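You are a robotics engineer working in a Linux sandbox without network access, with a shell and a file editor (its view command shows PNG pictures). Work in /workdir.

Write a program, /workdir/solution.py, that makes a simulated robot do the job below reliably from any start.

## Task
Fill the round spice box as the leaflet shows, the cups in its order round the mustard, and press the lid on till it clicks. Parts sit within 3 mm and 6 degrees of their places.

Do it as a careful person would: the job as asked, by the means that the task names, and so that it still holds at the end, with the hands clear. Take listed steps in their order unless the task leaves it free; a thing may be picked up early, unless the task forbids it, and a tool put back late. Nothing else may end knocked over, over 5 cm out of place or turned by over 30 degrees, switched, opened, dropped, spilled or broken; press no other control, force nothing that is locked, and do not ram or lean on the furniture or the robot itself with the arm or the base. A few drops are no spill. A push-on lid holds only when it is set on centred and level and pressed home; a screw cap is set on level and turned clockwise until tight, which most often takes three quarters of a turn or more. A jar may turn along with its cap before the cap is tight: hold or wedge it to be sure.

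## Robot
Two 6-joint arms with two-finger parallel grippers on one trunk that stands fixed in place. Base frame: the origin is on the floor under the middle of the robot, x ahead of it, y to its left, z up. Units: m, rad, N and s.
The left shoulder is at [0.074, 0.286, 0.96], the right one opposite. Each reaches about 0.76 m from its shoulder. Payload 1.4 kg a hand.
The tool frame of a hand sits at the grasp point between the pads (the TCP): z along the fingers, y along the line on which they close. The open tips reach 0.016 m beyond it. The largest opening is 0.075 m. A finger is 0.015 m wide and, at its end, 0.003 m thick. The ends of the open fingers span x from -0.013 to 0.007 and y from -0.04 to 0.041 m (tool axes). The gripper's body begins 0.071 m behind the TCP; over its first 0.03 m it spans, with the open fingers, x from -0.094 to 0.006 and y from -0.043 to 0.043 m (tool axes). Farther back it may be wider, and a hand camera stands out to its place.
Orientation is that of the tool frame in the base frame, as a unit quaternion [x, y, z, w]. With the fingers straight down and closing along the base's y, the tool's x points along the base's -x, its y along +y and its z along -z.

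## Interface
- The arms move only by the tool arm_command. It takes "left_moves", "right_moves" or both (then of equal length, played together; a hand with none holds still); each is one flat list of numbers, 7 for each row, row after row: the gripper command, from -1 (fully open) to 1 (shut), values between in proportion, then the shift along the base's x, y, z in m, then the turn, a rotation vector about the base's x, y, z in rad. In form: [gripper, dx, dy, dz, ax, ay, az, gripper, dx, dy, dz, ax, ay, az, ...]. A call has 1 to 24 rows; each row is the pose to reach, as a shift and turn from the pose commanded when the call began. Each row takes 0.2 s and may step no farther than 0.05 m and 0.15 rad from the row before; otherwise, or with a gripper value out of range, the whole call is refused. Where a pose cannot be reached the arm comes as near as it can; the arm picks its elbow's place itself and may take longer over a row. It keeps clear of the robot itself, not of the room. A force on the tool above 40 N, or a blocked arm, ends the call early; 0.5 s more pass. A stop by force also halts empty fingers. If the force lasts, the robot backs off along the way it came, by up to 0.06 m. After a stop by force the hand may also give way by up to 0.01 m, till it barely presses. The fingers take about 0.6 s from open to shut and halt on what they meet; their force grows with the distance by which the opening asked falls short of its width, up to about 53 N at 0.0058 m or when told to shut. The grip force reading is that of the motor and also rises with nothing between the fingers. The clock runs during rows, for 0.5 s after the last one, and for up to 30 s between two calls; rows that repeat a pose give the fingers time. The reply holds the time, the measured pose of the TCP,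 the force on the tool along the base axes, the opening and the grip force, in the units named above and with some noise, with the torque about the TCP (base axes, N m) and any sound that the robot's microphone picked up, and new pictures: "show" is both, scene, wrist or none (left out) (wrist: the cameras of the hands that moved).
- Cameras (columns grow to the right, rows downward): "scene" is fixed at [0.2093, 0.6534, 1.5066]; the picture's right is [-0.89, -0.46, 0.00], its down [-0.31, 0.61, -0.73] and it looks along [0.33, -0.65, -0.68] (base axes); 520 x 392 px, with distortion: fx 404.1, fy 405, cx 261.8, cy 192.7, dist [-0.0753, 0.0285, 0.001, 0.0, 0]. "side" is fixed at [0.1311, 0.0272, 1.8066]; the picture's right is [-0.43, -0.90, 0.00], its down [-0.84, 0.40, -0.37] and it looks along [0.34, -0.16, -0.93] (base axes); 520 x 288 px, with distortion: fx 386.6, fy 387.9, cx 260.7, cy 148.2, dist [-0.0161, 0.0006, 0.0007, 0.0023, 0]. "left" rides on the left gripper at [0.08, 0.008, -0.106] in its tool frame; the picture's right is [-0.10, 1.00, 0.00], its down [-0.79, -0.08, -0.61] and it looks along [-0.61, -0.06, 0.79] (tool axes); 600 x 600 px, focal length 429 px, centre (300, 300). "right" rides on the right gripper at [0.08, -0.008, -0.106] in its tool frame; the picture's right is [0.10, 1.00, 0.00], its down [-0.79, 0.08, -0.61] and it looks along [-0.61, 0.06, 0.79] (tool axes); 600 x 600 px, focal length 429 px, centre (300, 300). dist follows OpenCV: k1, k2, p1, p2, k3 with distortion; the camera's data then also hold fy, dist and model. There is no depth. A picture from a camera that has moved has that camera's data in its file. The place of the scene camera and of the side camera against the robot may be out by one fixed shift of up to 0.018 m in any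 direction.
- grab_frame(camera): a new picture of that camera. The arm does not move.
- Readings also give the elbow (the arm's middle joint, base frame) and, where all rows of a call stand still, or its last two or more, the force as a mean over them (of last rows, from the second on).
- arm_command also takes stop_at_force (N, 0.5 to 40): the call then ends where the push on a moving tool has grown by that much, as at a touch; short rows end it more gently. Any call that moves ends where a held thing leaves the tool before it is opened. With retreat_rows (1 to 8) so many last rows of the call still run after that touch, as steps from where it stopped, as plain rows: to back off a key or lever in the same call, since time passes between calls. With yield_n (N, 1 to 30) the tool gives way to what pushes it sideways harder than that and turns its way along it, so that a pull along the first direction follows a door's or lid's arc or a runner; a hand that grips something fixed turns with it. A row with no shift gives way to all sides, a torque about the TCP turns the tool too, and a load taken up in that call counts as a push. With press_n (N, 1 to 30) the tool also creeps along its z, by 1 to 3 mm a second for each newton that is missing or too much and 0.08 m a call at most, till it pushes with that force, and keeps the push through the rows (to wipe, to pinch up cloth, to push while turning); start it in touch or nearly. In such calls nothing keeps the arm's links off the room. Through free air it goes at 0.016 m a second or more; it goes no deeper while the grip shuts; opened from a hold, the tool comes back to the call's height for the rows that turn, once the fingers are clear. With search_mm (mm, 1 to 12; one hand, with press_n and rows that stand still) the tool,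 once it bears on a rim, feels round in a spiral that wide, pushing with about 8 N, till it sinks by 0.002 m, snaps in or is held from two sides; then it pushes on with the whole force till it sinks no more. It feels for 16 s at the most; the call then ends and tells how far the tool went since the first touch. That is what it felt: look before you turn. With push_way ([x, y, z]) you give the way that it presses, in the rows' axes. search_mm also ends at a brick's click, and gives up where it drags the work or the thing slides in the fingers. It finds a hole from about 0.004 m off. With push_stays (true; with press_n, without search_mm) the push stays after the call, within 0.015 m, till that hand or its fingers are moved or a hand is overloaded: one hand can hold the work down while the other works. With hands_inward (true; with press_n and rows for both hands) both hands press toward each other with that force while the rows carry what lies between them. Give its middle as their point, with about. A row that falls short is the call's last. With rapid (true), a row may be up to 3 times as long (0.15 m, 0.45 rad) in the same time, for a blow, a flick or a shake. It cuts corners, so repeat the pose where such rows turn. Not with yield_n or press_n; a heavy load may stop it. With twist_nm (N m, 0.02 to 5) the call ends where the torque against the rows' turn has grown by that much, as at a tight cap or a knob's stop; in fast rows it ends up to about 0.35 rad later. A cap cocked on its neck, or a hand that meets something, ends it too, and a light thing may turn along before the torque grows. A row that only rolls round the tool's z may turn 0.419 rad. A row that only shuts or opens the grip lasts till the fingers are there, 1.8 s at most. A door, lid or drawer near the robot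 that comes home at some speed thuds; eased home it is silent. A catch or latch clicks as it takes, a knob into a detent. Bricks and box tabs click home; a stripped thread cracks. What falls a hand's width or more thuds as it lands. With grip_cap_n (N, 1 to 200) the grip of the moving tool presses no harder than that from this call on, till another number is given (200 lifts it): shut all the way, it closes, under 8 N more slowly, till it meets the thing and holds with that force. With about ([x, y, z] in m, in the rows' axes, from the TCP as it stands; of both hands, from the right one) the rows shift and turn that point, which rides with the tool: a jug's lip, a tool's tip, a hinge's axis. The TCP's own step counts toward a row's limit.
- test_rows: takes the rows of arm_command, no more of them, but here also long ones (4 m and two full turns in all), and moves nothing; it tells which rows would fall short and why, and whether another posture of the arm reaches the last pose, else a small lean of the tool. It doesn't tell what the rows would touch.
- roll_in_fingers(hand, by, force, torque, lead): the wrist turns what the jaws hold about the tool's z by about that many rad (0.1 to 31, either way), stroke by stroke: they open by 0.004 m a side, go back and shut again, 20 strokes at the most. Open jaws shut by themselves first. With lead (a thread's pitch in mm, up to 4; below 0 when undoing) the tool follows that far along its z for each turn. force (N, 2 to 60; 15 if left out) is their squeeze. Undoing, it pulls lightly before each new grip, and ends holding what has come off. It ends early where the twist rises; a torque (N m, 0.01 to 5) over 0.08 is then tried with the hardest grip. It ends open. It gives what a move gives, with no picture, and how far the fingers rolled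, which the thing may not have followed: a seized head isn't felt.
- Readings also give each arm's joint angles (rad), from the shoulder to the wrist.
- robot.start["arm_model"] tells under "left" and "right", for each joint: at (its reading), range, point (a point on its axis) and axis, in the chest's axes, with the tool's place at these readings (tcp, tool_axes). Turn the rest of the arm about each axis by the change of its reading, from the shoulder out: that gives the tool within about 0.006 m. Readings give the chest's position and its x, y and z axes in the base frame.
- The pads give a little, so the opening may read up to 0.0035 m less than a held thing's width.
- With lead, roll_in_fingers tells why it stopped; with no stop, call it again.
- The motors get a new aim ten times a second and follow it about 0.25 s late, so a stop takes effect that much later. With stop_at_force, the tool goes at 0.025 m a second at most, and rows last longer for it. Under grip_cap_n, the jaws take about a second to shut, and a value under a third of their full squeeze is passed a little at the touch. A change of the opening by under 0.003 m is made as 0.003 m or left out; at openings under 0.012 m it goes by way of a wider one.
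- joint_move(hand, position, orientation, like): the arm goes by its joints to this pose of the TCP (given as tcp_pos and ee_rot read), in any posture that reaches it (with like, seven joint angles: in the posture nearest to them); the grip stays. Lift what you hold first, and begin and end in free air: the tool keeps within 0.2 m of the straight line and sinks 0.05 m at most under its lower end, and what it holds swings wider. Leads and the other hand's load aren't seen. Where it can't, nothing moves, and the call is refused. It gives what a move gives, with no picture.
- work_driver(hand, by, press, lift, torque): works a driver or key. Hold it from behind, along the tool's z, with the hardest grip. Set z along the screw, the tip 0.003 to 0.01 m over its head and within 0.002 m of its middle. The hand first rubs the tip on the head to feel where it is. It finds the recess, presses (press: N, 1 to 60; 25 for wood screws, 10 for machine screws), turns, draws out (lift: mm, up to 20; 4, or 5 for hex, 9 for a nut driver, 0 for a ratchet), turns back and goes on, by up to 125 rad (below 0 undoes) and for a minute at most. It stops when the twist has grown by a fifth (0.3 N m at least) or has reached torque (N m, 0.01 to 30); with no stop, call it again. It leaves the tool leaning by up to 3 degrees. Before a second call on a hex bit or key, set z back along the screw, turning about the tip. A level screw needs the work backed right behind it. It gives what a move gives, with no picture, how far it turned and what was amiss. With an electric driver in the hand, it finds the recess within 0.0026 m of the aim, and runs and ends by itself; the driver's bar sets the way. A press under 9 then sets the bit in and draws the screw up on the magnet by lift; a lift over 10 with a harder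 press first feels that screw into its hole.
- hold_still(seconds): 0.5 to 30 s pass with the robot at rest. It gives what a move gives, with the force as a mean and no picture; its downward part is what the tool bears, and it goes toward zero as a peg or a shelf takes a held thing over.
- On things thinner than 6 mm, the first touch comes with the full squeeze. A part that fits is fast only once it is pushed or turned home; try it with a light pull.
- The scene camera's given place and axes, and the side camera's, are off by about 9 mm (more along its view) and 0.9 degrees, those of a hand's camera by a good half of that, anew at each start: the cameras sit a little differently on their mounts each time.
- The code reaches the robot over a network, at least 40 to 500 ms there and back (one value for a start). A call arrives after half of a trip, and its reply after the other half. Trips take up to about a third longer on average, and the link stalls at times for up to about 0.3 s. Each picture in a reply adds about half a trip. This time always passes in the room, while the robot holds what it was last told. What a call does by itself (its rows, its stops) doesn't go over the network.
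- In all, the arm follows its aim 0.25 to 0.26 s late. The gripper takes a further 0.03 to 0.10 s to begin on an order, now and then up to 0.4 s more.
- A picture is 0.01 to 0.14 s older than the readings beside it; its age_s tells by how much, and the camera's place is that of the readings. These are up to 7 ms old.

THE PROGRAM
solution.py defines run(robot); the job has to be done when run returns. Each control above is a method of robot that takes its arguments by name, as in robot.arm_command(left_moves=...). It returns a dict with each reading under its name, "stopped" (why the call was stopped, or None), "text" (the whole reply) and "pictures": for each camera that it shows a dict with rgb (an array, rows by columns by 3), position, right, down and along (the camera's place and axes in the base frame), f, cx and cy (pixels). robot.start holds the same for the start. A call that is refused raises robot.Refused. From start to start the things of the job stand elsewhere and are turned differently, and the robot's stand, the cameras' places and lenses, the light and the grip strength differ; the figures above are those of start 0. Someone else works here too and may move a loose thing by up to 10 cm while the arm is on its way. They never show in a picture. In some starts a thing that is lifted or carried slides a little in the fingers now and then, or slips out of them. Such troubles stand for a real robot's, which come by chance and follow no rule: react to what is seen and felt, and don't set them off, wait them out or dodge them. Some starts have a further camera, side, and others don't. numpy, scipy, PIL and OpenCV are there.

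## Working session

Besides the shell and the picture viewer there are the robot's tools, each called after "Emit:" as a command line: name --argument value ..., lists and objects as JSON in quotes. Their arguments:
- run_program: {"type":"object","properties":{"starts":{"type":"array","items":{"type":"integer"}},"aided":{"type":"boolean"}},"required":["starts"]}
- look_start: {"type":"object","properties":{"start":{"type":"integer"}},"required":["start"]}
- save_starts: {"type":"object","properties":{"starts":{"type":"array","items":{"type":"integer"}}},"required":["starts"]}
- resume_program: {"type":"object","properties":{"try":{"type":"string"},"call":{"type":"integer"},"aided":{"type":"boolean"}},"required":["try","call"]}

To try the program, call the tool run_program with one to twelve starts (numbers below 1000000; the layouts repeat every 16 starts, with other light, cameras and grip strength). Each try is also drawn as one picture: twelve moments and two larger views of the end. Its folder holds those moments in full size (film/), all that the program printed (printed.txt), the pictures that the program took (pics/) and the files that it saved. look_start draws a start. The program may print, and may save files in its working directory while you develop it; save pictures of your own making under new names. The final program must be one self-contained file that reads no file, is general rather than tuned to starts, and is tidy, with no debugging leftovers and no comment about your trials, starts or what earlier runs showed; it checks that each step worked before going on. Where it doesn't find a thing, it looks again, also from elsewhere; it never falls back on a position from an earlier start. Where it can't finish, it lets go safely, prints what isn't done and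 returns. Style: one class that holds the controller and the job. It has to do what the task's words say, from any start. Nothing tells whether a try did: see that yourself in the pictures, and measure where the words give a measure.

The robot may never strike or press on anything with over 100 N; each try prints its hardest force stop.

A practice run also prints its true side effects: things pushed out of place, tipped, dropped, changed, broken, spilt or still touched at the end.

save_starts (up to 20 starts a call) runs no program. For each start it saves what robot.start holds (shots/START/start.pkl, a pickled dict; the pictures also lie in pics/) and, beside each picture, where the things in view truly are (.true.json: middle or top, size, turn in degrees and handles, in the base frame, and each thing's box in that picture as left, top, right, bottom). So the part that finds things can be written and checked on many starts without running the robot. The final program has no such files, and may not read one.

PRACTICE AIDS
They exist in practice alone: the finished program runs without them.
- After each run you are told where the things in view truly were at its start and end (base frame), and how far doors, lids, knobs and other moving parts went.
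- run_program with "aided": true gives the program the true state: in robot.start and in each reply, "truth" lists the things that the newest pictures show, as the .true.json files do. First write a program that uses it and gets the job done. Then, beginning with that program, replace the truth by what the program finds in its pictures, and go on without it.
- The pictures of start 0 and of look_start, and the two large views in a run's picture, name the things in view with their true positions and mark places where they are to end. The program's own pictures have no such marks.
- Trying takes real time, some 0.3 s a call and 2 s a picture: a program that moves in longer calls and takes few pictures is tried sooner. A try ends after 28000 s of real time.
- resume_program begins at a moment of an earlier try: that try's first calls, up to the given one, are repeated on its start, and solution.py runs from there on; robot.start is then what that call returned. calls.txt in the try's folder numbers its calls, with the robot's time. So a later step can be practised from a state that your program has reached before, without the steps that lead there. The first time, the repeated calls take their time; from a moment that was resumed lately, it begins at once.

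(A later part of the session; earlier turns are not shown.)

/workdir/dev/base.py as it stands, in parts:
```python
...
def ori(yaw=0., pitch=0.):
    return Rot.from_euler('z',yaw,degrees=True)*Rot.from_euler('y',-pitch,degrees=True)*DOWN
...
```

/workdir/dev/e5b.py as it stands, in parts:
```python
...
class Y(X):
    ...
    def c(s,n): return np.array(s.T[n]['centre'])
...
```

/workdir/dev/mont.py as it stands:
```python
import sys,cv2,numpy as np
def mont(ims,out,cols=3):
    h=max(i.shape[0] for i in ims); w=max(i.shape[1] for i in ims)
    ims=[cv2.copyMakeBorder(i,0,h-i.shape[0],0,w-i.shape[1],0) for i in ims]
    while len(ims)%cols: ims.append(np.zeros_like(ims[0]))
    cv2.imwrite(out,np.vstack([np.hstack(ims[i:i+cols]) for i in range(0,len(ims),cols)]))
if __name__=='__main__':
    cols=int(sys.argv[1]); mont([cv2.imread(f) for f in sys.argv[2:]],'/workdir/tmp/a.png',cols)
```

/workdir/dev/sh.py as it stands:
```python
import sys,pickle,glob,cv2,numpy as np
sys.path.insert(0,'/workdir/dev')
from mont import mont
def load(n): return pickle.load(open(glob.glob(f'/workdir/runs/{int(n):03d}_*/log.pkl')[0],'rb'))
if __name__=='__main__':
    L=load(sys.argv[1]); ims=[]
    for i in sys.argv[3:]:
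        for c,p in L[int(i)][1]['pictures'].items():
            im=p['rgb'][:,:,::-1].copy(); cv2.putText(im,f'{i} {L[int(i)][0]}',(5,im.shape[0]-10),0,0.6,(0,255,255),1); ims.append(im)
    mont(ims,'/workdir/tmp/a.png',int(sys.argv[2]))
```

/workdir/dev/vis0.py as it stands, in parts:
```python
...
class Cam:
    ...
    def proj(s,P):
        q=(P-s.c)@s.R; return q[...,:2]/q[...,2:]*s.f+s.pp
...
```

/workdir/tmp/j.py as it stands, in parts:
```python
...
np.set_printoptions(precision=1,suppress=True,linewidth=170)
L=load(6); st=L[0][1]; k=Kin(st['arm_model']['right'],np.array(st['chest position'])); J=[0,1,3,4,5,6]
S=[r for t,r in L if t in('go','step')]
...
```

View /workdir/tmp/a.png

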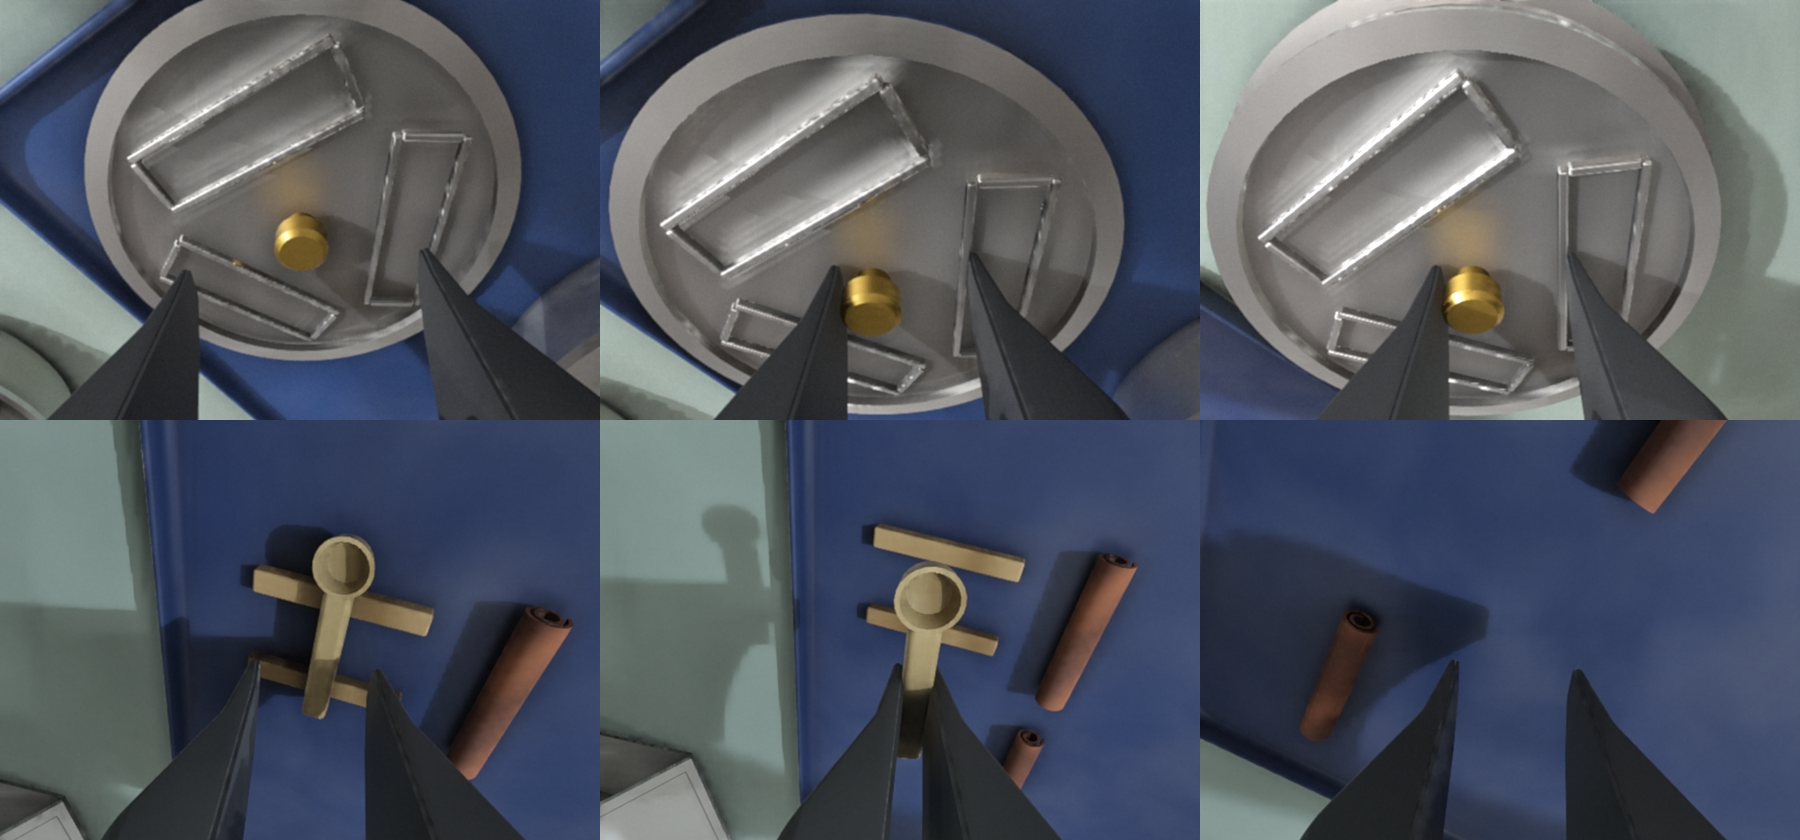

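```bash
cd /workdir
cat > tmp/d.py <<'E'
import sys; sys.path.insert(0,'dev')
from sh import *; from vis0 import *
np.set_printoptions(precision=2,suppress=True,linewidth=170)
L=load(7); last={}; placed=set()
for i,(t,r) in enumerate(L):
    if t.startswith('open'): placed.add(t[5:])
    if not r['pictures']: continue
    for a in r['truth']:
        n=a['name']
        if n in placed and last[n]!=a['centre']: print(i,t,'|',n,(np.array(a['centre'])-last[n])*1000)
        last[n]=a['centre']
# apexes
def apex(im,guess):
    g=cv2.GaussianBlur(im.astype(np.float32),(0,0),0.7).max(2); x,y=guess
    w=cv2.resize(g[y-12:y+13,x-12:x+13],None,fx=8,fy=8,interpolation=cv2.INTER_CUBIC)
    th=(np.median(w[:40])+np.percentile(w[-40:,80:120],30))/2; ys,xs=np.nonzero(w<th); m=ys<ys.min()+12
    return np.array([x-12+(xs[m].mean()+0.5)/8-0.5,y-12+ys.min()/8-0.5])
L5=load(5)
M=np.median([r['pictures']['right']['rgb'] for t,r in L5 if t=='cal'],0).astype(np.uint8)
print(apex(M,(192,236)),apex(M,(437,254)))
L8=load(8)
for i in (68,72,116): im=L8[i][1]['pictures']['right']['rgb']; print(L8[i][1]['right_opening'],apex(im,(255,241)),apex(im,(378,250)))
for i in (80,): im=L8[i][1]['pictures']['right']['rgb']; print(L8[i][1]['right_opening'],apex(im,(315,246)))
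cv2.imwrite('tmp/fing.png',M[:,:,::-1])
a=cv2.resize(M[215:385,70:570,::-1],None,fx=3,fy=3,interpolation=cv2.INTER_CUBIC); cv2.imwrite('tmp/a.png',(255*(a/255.)**0.6).astype(np.uint8))
E
python3 tmp/d.py
```

```text
35 open mustard cup | mustard cup [ 0.  0. -1.]
61 open urad dal cup | urad dal cup [ 0.  0. -1.]
88 open chilli powder cup | urad dal cup [-1.  0.  0.]
90 done chilli powder cup | urad dal cup [-1. -1.  0.]
115 open turmeric cup | turmeric cup [0. 1. 0.]
117 done turmeric cup | turmeric cup [-1. -1.  0.]
137 low chana dal cup | turmeric cup [1. 1. 0.]
141 open chana dal cup | turmeric cup [1. 2. 0.]
141 open chana dal cup | chana dal cup [ 0. -1. -2.]
143 done chana dal cup | chana dal cup [-1. -1.  0.]
168 open fennel cup | fennel cup [ 0.  0. -1.]
191 low cumin cup | urad dal cup [1. 1. 0.]
195 open cumin cup | urad dal cup [2. 3. 0.]
195 open cumin cup | fennel cup [ 0. -1.  0.]
[197.03 223.5 ] [437.91 245.75]
0.036 [265.09 228.5 ] [377.83 249.  ]
0.036 [247.37 228.5 ] [377.87 249.12]
0.036 [257.54 228.5 ] [377.36 249.  ]
0.0 [303.46 234.5 ]
```

View /workdir/tmp/a.png

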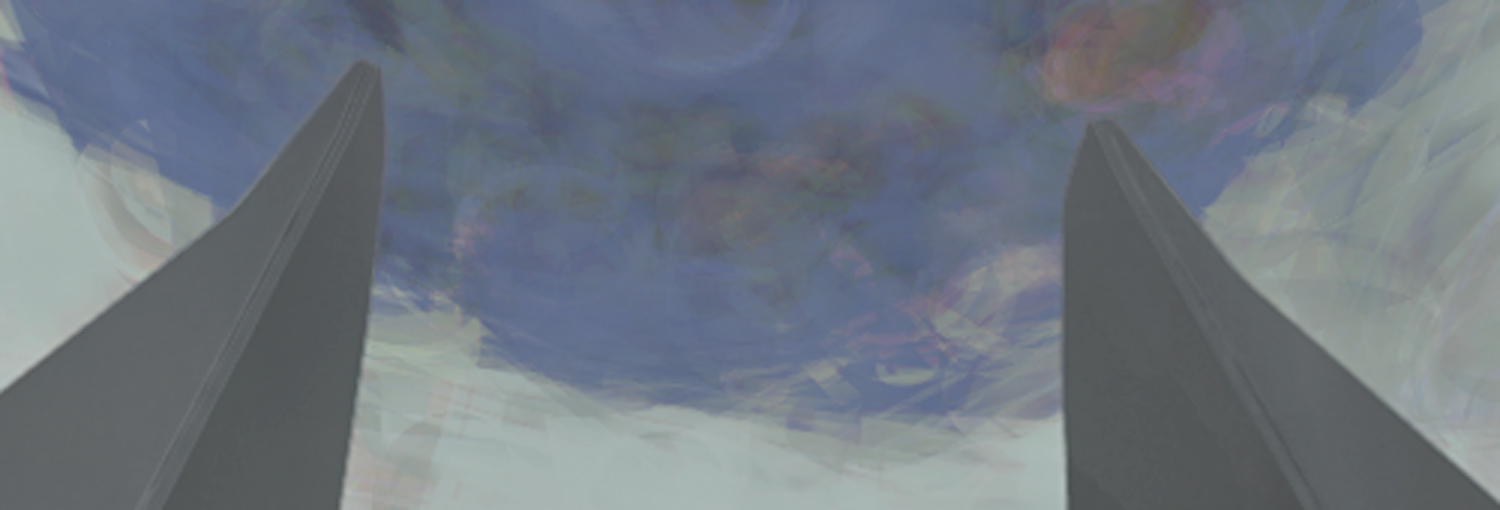

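```bash
cd /workdir; cat > tmp/f.py <<'E'
import sys; sys.path.insert(0,'dev')
from sh import *; from vis0 import *
np.set_printoptions(precision=2,suppress=True,linewidth=170)
for h,LL in (('right',load(5)),('left',load(8))):
    ms=[];Rs=[]
    for t,r in LL:
        if h not in r['pictures']: continue
        cam=Cam(r['pictures'][h]); Rt=Rot.from_quat(r[h+'_ee_rot']).as_matrix(); ms.append(Rt.T@(cam.c-r[h+'_tcp_pos'])); Rs.append(Rt.T@cam.R)
    m=np.mean(ms,0); R=Rot.from_matrix(Rs).mean(); print(h,m*1000,np.std(ms,0)*1000,R.as_euler('xyz',degrees=True))
    if h=='right': cam.c=m+[-0.0047,-0.00485,0.0028]; cam.R=R.as_matrix(); C=cam
Lf=[(183,384),(197.7,269.7),(196.0,236.7),(189.0,235.3),(145.7,286.3),(69.7,345.3)]
Rf=[(425.7,384),(424,286.3),(432.7,255),(440,255),(484.7,308),(569.7,384)]
for i,(a,b) in enumerate(zip(Lf,Rf)):
    o=[]
    for u,s in((a,-1),(b,1)):
        d=C.ray(u); o.append(C.c+d*((s*0.0375-C.c[1])/d[1] if i<3 else (0.006-C.c[0])/d[0]))
    print(o[0]*1000,o[1]*1000)
E
python3 tmp/f.py
```

```text
right [  79.81   -7.06 -105.42] [0.41 0.33 0.2 ] [-37.68  -0.02  84.4 ]
left [  78.89    6.5  -106.84] [0.17 0.31 0.21] [-37.71  -0.06  95.59]
[-28.22 -37.5  -14.88] [-23.66  37.5  -12.43]
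[ -5.91 -37.5   14.5 ] [-4.25 37.5  13.08]
[  6.29 -37.5   14.73] [ 7.1  37.5  14.53]
[  6.   -39.87  15.71] [ 6.   40.83 16.82]
[  6.   -45.38 -12.19] [  6.    46.39 -10.04]
[  6.   -55.11 -35.26] [  6.    57.18 -36.56]
```

```bash
cd /workdir
cat > tmp/lf.py <<'E'
import sys; sys.path.insert(0,'dev')
from sh import *; from vis0 import *
L=load(4)
def pic(i): return L[i][1]['pictures']['right']['rgb'][:,:,::-1].copy()
# rough metric rectification from picture 16
cam=Cam(L[16][1]['pictures']['right'])
def px(x,y): return np.array([599-(x+0.5)/1.5+0.5,479-(y-720+0.5)/1.5+0.5])
def vp(a,b,c,d): 
    v=np.cross(np.cross(cam.ray(px(*a)),cam.ray(px(*b))),np.cross(cam.ray(px(*c)),cam.ray(px(*d)))); return v/np.linalg.norm(v)
ex=vp((17,1004),(835,1038),(0,1228),(893,1319)); ey=vp((165,1060),(0,1430),(838,1088),(893,1319))
ex*=-np.sign(ex[1]); ey*=-np.sign(ey[2]); print(ex,ey,ex@ey)
o=cam.c+cam.ray(px(17,1004))*0.42
W,H=1800,1100; res=0.00022
g=np.mgrid[0:H,0:W]; u=cam.proj(o+g[1][...,None]*res*ex+g[0][...,None]*res*ey).astype(np.float32)
ref=cv2.remap(pic(16),u[...,0],u[...,1],cv2.INTER_LANCZOS4)
cv2.imwrite('tmp/leaf.png',ref)
E
python3 tmp/lf.py
```

```text
[ 0.054034   -0.99795457  0.03416153] [-0.51055944 -0.0391395  -0.8589512 ] -0.017871210643693264
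```

View /workdir/tmp/leaf.png

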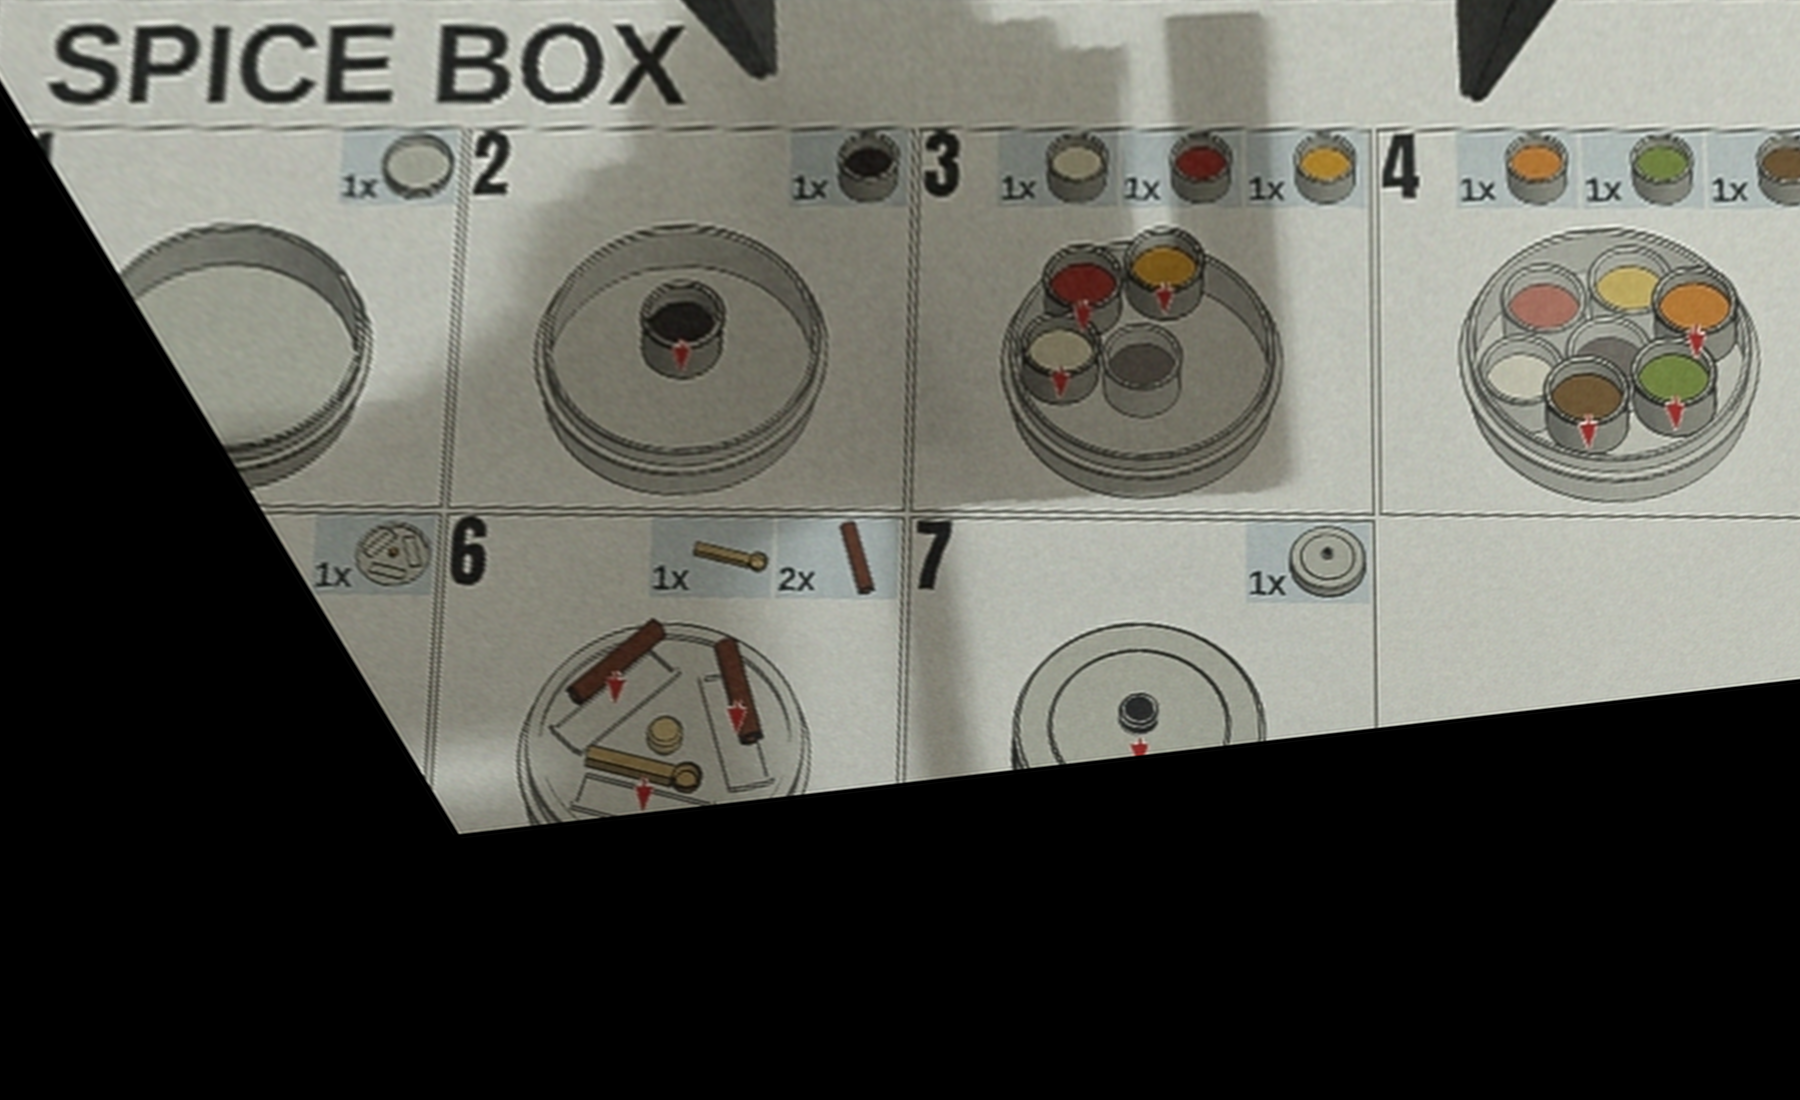

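```bash
cd /workdir
cat > tmp/cl.py <<'E'
import sys; sys.path.insert(0,'dev')
from base import *
# finger outer surface points
pts=[]
for z in np.linspace(0.016,-0.03,47):
    for x in np.linspace(0.0065,-0.005-0.76*max(0,0.0138-z),12):
        pts.append((x,0.0028+0.207*(0.016-z),z))
pts=np.array(pts)
Rr=0.051
def clr(psi,th,s,d,nb,w=0.051):
    R=ori(psi,th).as_matrix()
    P=np.vstack([(pts+[0,w/2,0])*[1,sg,1] for sg in(1,-1)])
    G=np.array([s,0,0.016]); Q=(P-G)@R.T+[Rr,0,-d]
    c=[(0.0768-np.hypot(*Q[Q[:,2]<0.008,:2].T)).min()]
    for a in nb+[None]:
        o=np.zeros(2) if a is None else Rr*np.array([np.cos(np.radians(a)),np.sin(np.radians(a))])
        c.append((np.hypot(*(Q[Q[:,2]<0,:2]-o).T)-0.024).min())
    return min(c)*1000
for nb in([60],[60,-60]):
  for base in(0,180):
    for th in(5,15,25):
        o=[]
        for d in(0.008,0.011,0.014):
            for sm in (0.0,0.003):
                b=max((clr(base+a,th,s,d,nb),a,s*1000) for a in range(-30,31,5) for s in (-sm,sm)); o.append('%.1f a%d s%d'%b)
        print(nb,base,th,' | '.join(o))
E
python3 tmp/cl.py
```

```text
[60] 0 5 2.2 a-10 s0 | 2.3 a-15 s-3 | 0.5 a-5 s0 | 1.1 a0 s3 | -0.1 a-5 s0 | -0.5 a-10 s-3
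[60] 0 15 3.4 a-15 s0 | 3.4 a-20 s-3 | 2.4 a-15 s0 | 2.5 a-20 s-3 | 0.8 a-15 s0 | 1.5 a-20 s-3
[60] 0 25 4.6 a-20 s0 | 4.5 a-15 s3 | 2.9 a-20 s0 | 3.5 a-15 s3 | 1.6 a-20 s0 | 2.1 a-15 s3
[60] 180 5 4.2 a-15 s0 | 4.2 a-20 s3 | 2.7 a-15 s0 | 3.0 a-10 s-3 | 1.3 a-20 s0 | 1.8 a-25 s3
[60] 180 15 3.2 a-10 s0 | 4.1 a-15 s3 | 2.2 a-10 s0 | 2.9 a-15 s3 | 1.3 a-10 s0 | 1.8 a-15 s3
[60] 180 25 1.9 a-5 s0 | 2.9 a-10 s3 | 1.2 a0 s0 | 1.5 a-10 s3 | 0.2 a0 s0 | 0.1 a-5 s3
[60, -60] 0 5 -0.8 a0 s0 | 1.6 a0 s3 | -1.4 a0 s0 | 1.1 a0 s3 | -2.0 a0 s0 | -1.0 a0 s3
[60, -60] 0 15 -2.4 a0 s0 | 0.2 a0 s3 | -3.4 a0 s0 | -0.7 a0 s3 | -4.0 a30 s0 | -1.7 a0 s3
[60, -60] 0 25 -2.8 a30 s0 | -1.2 a0 s3 | -3.4 a30 s0 | -2.6 a0 s3 | -3.9 a30 s0 | -3.9 a30 s3
[60, -60] 180 5 -1.3 a0 s0 | 1.0 a0 s-3 | -3.3 a0 s0 | -0.9 a0 s-3 | -4.1 a30 s0 | -2.9 a0 s-3
[60, -60] 180 15 0.3 a0 s0 | 2.7 a0 s-3 | -0.7 a0 s0 | 1.2 a0 s-3 | -2.2 a0 s0 | 0.1 a0 s-3
[60, -60] 180 25 1.8 a0 s0 | 0.5 a0 s-3 | 1.2 a0 s0 | -0.7 a0 s3 | 0.2 a0 s0 | -1.7 a0 s3
```

```bash
cd /workdir; mkdir -p src
cat > src/a_geo.py <<'E'
"""Fill the round spice box as its leaflet shows and press the lid on.

Each arm first calibrates its joints and its camera on the round things in view. Every part is then
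picked, measured in the fingers and steered to its place by the hand camera, and checked there.
Poses are 4 x 4 matrices in the base frame; lengths are in metres.
"""
from types import SimpleNamespace

import cv2
import numpy as np
from numpy.linalg import inv, norm
from scipy.optimize import least_squares
from scipy.spatial.transform import Rotation

DEG = np.pi / 180
X, Y, Z = np.eye(3)

# The leaflet: the cups clockwise round the mustard, and the spoon's slot over the last of them.
RING = ("urad dal", "chilli", "turmeric", "chana dal", "fennel", "cumin")
CUPS = ("mustard",) + RING
RING_RADIUS = 0.0508
SLOT_RADIUS, SLOT_LENGTH, SLOT_WIDTH = 0.042, 0.078, 0.024

# The parts. Cups, box and plate have their origin in the middle of their rim, and the plate's x
# points to the spoon's slot. The lid has its origin in the middle of its lower edge. Sticks and
# spoon have theirs in their middle, with x along them, toward the spoon's bowl.
CUP_RADIUS, CUP_INSIDE, CUP_HEIGHT, CUP_SEAT = 0.024, 0.020, 0.036, -0.008
BOX_RADIUS, BOX_INSIDE, BOX_HEIGHT = 0.080, 0.0768, 0.048
PLATE_RADIUS, PLATE_INSIDE, PLATE_HEIGHT, PLATE_SEAT = 0.0795, 0.072, 0.008, 0.002
LID_RADIUS = 0.084
TRAY_FLOOR = 0.004

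# A finger's outline in the hand's picture, in tool axes; y counts outward from the pad.
FINGER_OUTLINE = np.array([(-0.026, 0, -0.0136), (-0.005, 0, 0.0138), (0.0063, 0, 0.015),
                           (0.006, 0.0028, 0.016), (0.006, 0.0084, -0.011), (0.006, 0.0186, -0.036)])
FINGER_ROOT = np.array([(0.006, 0.027, -0.058), (-0.09, 0.027, -0.058), (-0.09, 0, -0.058)])
JOINTS = [0, 1, 3, 4, 5, 6]
JOINT_LAG = np.array([0.0025, 0.008, 0.005, 0.0055, 0.0065, 0.003])


def turn(vector):
    """The pose that turns by a rotation vector."""
    pose = np.eye(4)
    pose[:3, :3] = cv2.Rodrigues(np.asarray(vector, float))[0]
    return pose


def shift(vector):
    """The pose that shifts by a vector."""
    pose = np.eye(4)
    pose[:3, 3] = vector
    return pose


def origin(pose):
    return pose[:3, 3].copy()


def placed(pose, point):
    """The pose with its origin moved to the point."""
    return shift(point - origin(pose)) @ pose


def nudged(pose, change):
    """The pose shifted by change[:3] and turned about its origin by change[3:]."""
    return placed(turn(change[3:]) @ pose, origin(pose) + change[:3])


def difference(goal, pose):
    """The change that nudges the pose to the goal."""
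    rotation = Rotation.from_matrix(goal[:3, :3] @ pose[:3, :3].T)
    return np.r_[origin(goal) - origin(pose), rotation.as_rotvec()]


def apply(pose, points):
    return np.asarray(points) @ pose[:3, :3].T + pose[:3, 3]


def unit(vectors):
    return vectors / (norm(vectors, axis=-1, keepdims=True) + 1e-12)


def bearing(vector):
    return np.arctan2(vector[1], vector[0])


def toward(angle):
    return np.stack([np.cos(angle), np.sin(angle), np.zeros_like(angle)], -1)


def wrapped(angle, period=2 * np.pi):
    return (angle + period / 2) % period - period / 2


def hand_down(heading, tilt, lean=0.0):
    """Fingers down and camera behind; tilted toward the heading, then leant about it."""
    return turn(Z * heading) @ turn(X * lean) @ turn(Y * (np.pi - tilt))


def read_arm(model, chest):
    """An arm's dimensions, from the robot's own model of it."""
    points = np.array(model["point"])[JOINTS] + chest
    axes = unit(np.array(model["axis"])[JOINTS])
    tool = shift(np.array(model["tcp"]) + chest)
    tool[:3, :3] = Rotation.from_matrix(np.array(model["tool_axes"]).T).as_matrix()
    wrist = points[5] + axes[5] * ((points[4] - points[5]) @ axes[5])
    arm = SimpleNamespace(
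        points=points, axes=axes, tool=tool, at=np.array(model["at"])[JOINTS],
        limits=np.array(model["range"])[JOINTS], wrist=apply(inv(tool), wrist),
        shoulder=norm((points[1] - points[0])[:2]), upper=norm(points[2] - points[1]),
        fore=norm(points[3] - points[2]), link=norm(wrist - points[3]), sign=np.ones(6), zero=np.zeros(6))
    angles = joints_for(arm, tool)[0]
    arm.sign = np.sign(joints_for(arm, tool_at(arm, arm.at + 0.02))[0] - angles)
    arm.zero = arm.at - arm.sign * angles
    return arm


def tool_at(arm, joints):
    """Forward kinematics."""
    pose = np.eye(4)
    for point, axis, angle in zip(arm.points, arm.axes, joints - arm.at):
        link = turn(axis * angle)
        link[:3, 3] = point - link[:3, :3] @ point
        pose = pose @ link
    return pose @ arm.tool


def joints_for(arm, pose):
    """Inverse kinematics, elbow up: the joint angles, and how much reach is to spare."""
    wrist = apply(pose, arm.wrist) - arm.points[0]
    swing = bearing(wrist)
    out, side, along = toward(swing), toward(swing + np.pi / 2), pose[:3, 2]
    pitch = np.arctan2(along @ out, along[2]) % (2 * np.pi)
    ahead = wrist @ out - arm.shoulder - arm.link * np.sin(pitch)
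    up = wrist[2] + arm.points[0, 2] - arm.points[1, 2] - arm.link * np.cos(pitch)
    span = np.hypot(ahead, up)
    elbow = np.arccos(np.clip((span ** 2 - arm.upper ** 2 - arm.fore ** 2) / (2 * arm.upper * arm.fore), -1, 1))
    shoulder = np.arctan2(ahead, up) - np.arctan2(arm.fore * np.sin(elbow), arm.upper + arm.fore * np.cos(elbow))
    roll = np.arctan2(side @ pose[:3, 0], side @ pose[:3, 1])
    angles = np.array([swing, shoulder, elbow, pitch - shoulder - elbow, np.arcsin(along @ side), roll])
    return arm.zero + arm.sign * angles, arm.upper + arm.fore - span
E
cat > src/b_vis.py <<'E'


def camera_pose(picture):
    pose = shift(picture["position"])
    axes = np.array([picture["right"], picture["down"], picture["along"]]).T
    pose[:3, :3] = Rotation.from_matrix(axes).as_matrix()
    return pose


def make_view(picture, pose):
    """A picture made ready for measuring; "tone" holds brightness and two colour differences."""
    rgb = cv2.GaussianBlur(np.asarray(picture["rgb"], np.float32), (0, 0), 0.8)
    tone = rgb @ np.array([[1 / 3, 1, -0.5], [1 / 3, -1, -0.5], [1 / 3, 0, 1]], np.float32)
    tone[..., 1:] = cv2.GaussianBlur(tone[..., 1:], (0, 0), 0.8)
    return SimpleNamespace(rgb=rgb, tone=tone, pose=pose, focal=picture["f"],
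                           centre=np.array([picture["cx"], picture["cy"]]) - 0.5,
                           clear=np.pad(np.ones(np.subtract(rgb.shape[:2], 8), np.uint8), 4))


def project(view, points):
    local = apply(inv(view.pose), points)
    return local[..., :2] / np.maximum(local[..., 2:], 0.005) * view.focal + view.centre


def lookup(image, pixels):
    """The image's values at the nearest pixels."""
    spots = np.clip(np.rint(pixels), 0, np.subtract(image.shape[1::-1], 1)).astype(int)
    return image[spots[..., 1], spots[..., 0]]


def sample(image, pixels):
    """The image's values, interpolated, at a table of pixels."""
    return cv2.remap(image, pixels.astype(np.float32), None, cv2.INTER_LINEAR)


def without(view, points, convex=True):
    """The view with the part that these points enclose marked as hidden."""
    corners = np.rint(project(view, points)).astype(np.int32)
    corners = cv2.convexHull(corners) if convex else corners
    clear = cv2.polylines(cv2.fillPoly(view.clear.copy(), [corners], 0), [corners], True, 0, 7)
    return SimpleNamespace(**{**vars(view), "clear": clear})


# An outline is a table with a row for each of its points: place, direction of the edge, and
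# contrast (1: brighter to the left of the edge seen from above, -1: darker, 0: either way).

def circle(radius, height=0.0, contrast=0, count=72):
    angles = np.arange(count) * 2 * np.pi / count
    return np.c_[radius * toward(angles) + height * Z, toward(angles + np.pi / 2), np.full(count, contrast)]


def lines(corners, contrast=0, spacing=0.002):
    rows = []
    for start, end in zip(np.array(corners[:-1]), np.array(corners[1:])):
        count = max(2, round(norm(end - start) / spacing))
        rows += [[*(start + (end - start) * (k + 0.5) / count), *unit(end - start), contrast] for k in range(count)]
    return np.array(rows)


def moved(outline, pose):
    return np.c_[apply(pose, outline[:, :3]), outline[:, 3:6] @ pose[:3, :3].T, outline[:, 6]]


def facing(outline, eye):
    """The part of a circle round an upright wall that is turned toward the eye."""
    return outline[np.sum(unit(outline[:, :2]) * unit(eye[:2] - outline[:, :2]), 1) > 0.1]


def trace(view, shape, pose):
    """A shape's outline as this view sees it: points, their pixels, the edges' normals and contrasts."""
    outline = moved(shape(apply(inv(pose), origin(view.pose))), pose)
    points = outline[:, :3]
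    pixels = project(view, points)
    along = unit(project(view, points + 1e-4 * outline[:, 3:6]) - pixels)
    return points, pixels, np.c_[along[:, 1], -along[:, 0]], outline[:, 6]


def edge_strength(change, contrast):
    return np.where(contrast == 0, norm(change, axis=-1), np.maximum(change[..., 0] * contrast, 0))


def grid(reach, step, heights=(0.0,)):
    """Level shifts within this reach, at each of the heights."""
    line = np.arange(-round(reach / step), round(reach / step) + 1) * step
    shifts = np.stack(np.meshgrid(line, line, heights), -1).reshape(-1, 3)
    return shifts[norm(shifts[:, :2], axis=1) <= reach + step / 2]


def match(view, shape, pose, shifts):
    """How well the shape's outline lies on edges of the picture, for each shift of the pose."""
    if not hasattr(view, "slopes"):
        tone = cv2.GaussianBlur(view.tone, (0, 0), 0.9)
        level = cv2.blur(tone[..., 0], (15, 15))[..., None] + 30
        view.slopes = [cv2.Sobel(tone, -1, k, 1 - k, scale=1 / 8) / level for k in (1, 0)]
    points, _, normals, contrast = trace(view, shape, pose)
    pixels = project(view, points + shifts[:, None])
    change = lookup(view.slopes[0], pixels) * normals[:, :1] + lookup(view.slopes[1], pixels) * normals[:, 1:]
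    strength, seen = edge_strength(change, contrast), lookup(view.clear, pixels)
    counts = seen.sum(1)
    return np.sum(seen * strength / (strength + 0.03), 1) / np.maximum(counts, 0.8 * counts.max() + 1)


def nearest_edges(view, pixels, normals, contrast, reach):
    """How far along its normal each pixel lies from an edge, and how distinct that edge is (0 to 1)."""
    steps = np.arange(-reach - 1, reach + 1.1, 0.5)
    profile = sample(view.tone, pixels[:, None] + normals[:, None] * steps[:, None])
    change = (profile[:, 2:] - profile[:, :-2]) / (profile[..., :1].mean(1, keepdims=True) + 30)
    strength = edge_strength(change, contrast[:, None])
    before, here, after, steps = strength[:, :-2], strength[:, 1:-1], strength[:, 2:], steps[2:-2]
    distinct = here ** 2 / (here ** 2 + 0.015 ** 2) * (here >= before) * (here > after)
    best = np.arange(len(pixels)), np.argmax(distinct * np.sqrt(here) * np.exp(-(steps / reach) ** 2), 1)
    fine = 0.25 * (after - before)[best] / np.maximum((2 * here - before - after)[best], 1e-9)
    return steps[best[1]] + np.clip(fine, -0.25, 0.25), distinct[best] * lookup(view.clear, pixels)


def fit(view, shape, guess, doubt, shifts=None, reaches=(5, 3, 2, 2)):
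    """Fit a shape to the picture's edges, from a guess whose six figures are in doubt by so much.

    Gives the pose, the share of the outline that is in view, and the share of that which lies on edges.
    """
    pose = guess
    if shifts is not None:
        pose = shift(shifts[np.argmax(match(view, shape, guess, shifts))]) @ guess
    trust = np.diag(1 / np.square(doubt))
    for reach in reaches:
        points, pixels, normals, contrast = trace(view, shape, pose)
        gaps, distinct = nearest_edges(view, pixels, normals, contrast, reach)
        pull = np.stack([np.sum((project(view, points + 1e-5 * axis) - pixels) * normals, 1) / 1e-5
                         for axis in (X, Y, Z)], 1)
        slopes = np.c_[pull, np.cross(points - origin(pose), pull)]
        change, astray = np.zeros(6), difference(pose, guess)
        for scale in (reach, reach / 2, reach / 3):
            weights = 0.5 * distinct / (1 + ((gaps - slopes @ change) / scale) ** 2)
            change = np.linalg.solve((slopes.T * weights) @ slopes + trust, slopes.T @ (weights * gaps) - trust @ astray)
        pose = nudged(pose, change)
    seen = lookup(view.clear, pixels)
    support = np.sum(distinct * (abs(gaps - slopes @ change) < 1.0)) / max(seen.sum(), 1)
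    return SimpleNamespace(pose=pose, seen=seen.mean(), support=support)
E
cat > dev/dv.py <<'E'
import sys; sys.path.insert(0,'/workdir/dev')
from sh import *
for f in sorted(glob.glob('/workdir/src/*.py')): exec(compile(open(f).read(),f,'exec'))
np.set_printoptions(precision=2,suppress=True,linewidth=170)
def draw(view,items,k=1,gamma=0.7):
    im=cv2.resize((255*(view.rgb[:,:,::-1]/255)**gamma).astype(np.uint8),None,fx=k,fy=k,interpolation=cv2.INTER_CUBIC)
    for shape,pose in items:
        _,px,_,_=trace(view,shape,pose)
        for u,s in zip(px,lookup(view.clear,px)):
            if s: cv2.circle(im,tuple(int(a) for a in ((u+0.5)*k-0.5)*16),16,(0,0,255),-1,cv2.LINE_AA,4)
    return im
def onz(view,u,z):
    d=view.pose[:3,:3]@np.r_[(np.array(u)-view.centre)/view.focal,1]; c=origin(view.pose); return c+d*(z-c[2])/d[2]
def raw(r,h): return make_view(r['pictures'][h],camera_pose(r['pictures'][h]))
def tr(r,n): return [t for t in r['truth'] if t['name'].startswith(n)]
def refine(views,poses,mk,par,free,doubt,it=6):
    """joint fit of shape parameters over several views"""
    par=np.array(par,float); poses=list(poses)
    for i in range(it):
        reach=4 if i<2 else 2; D=[]
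        for v,p in zip(views,poses):
            _,px,n,c=trace(v,mk(par),p); g,w=nearest_edges(v,px,n,c,reach); D.append((px+n*g[:,None],n,w,apply(inv(p),origin(v.pose))))
        def f(x):
            q=par.copy(); q[free]+=x[:len(free)]; out=[x[:len(free)]*100]
            for j,(v,p,(u,n,w,eye)) in enumerate(zip(views,poses,D)):
                d=x[len(free)+6*j:][:6]; P=apply(nudged(p,d),mk(q)(eye)[:,:3]); out+=[w*((project(v,P)-u)*n).sum(1),d/np.array(doubt)]
            return np.concatenate(out)
        s=least_squares(f,np.zeros(len(free)+6*len(views)),loss='cauchy',f_scale=0.7,x_scale=1e-3); par[free]+=s.x[:len(free)]
        poses=[nudged(p,s.x[len(free)+6*j:][:6]) for j,p in enumerate(poses)]
    return par,poses
E
cat > tmp/lid.py <<'E'
import sys; sys.path.insert(0,'dev')
from dv import *
V=[raw(load(3)[3][1],'left'),raw(load(4)[2][1],'left'),raw(load(4)[3][1],'left')]
ims=[]
a=V[2]
ims=[cv2.resize(draw(a,[])[0:230,100:520],None,fx=2,fy=2),cv2.resize(draw(raw(load(7)[193][1],'right'),[])[110:340,80:530],None,fx=2,fy=2)]
mont(ims,'tmp/a.png',2)
E
python3 tmp/lid.py
```

```text
(no output)
```

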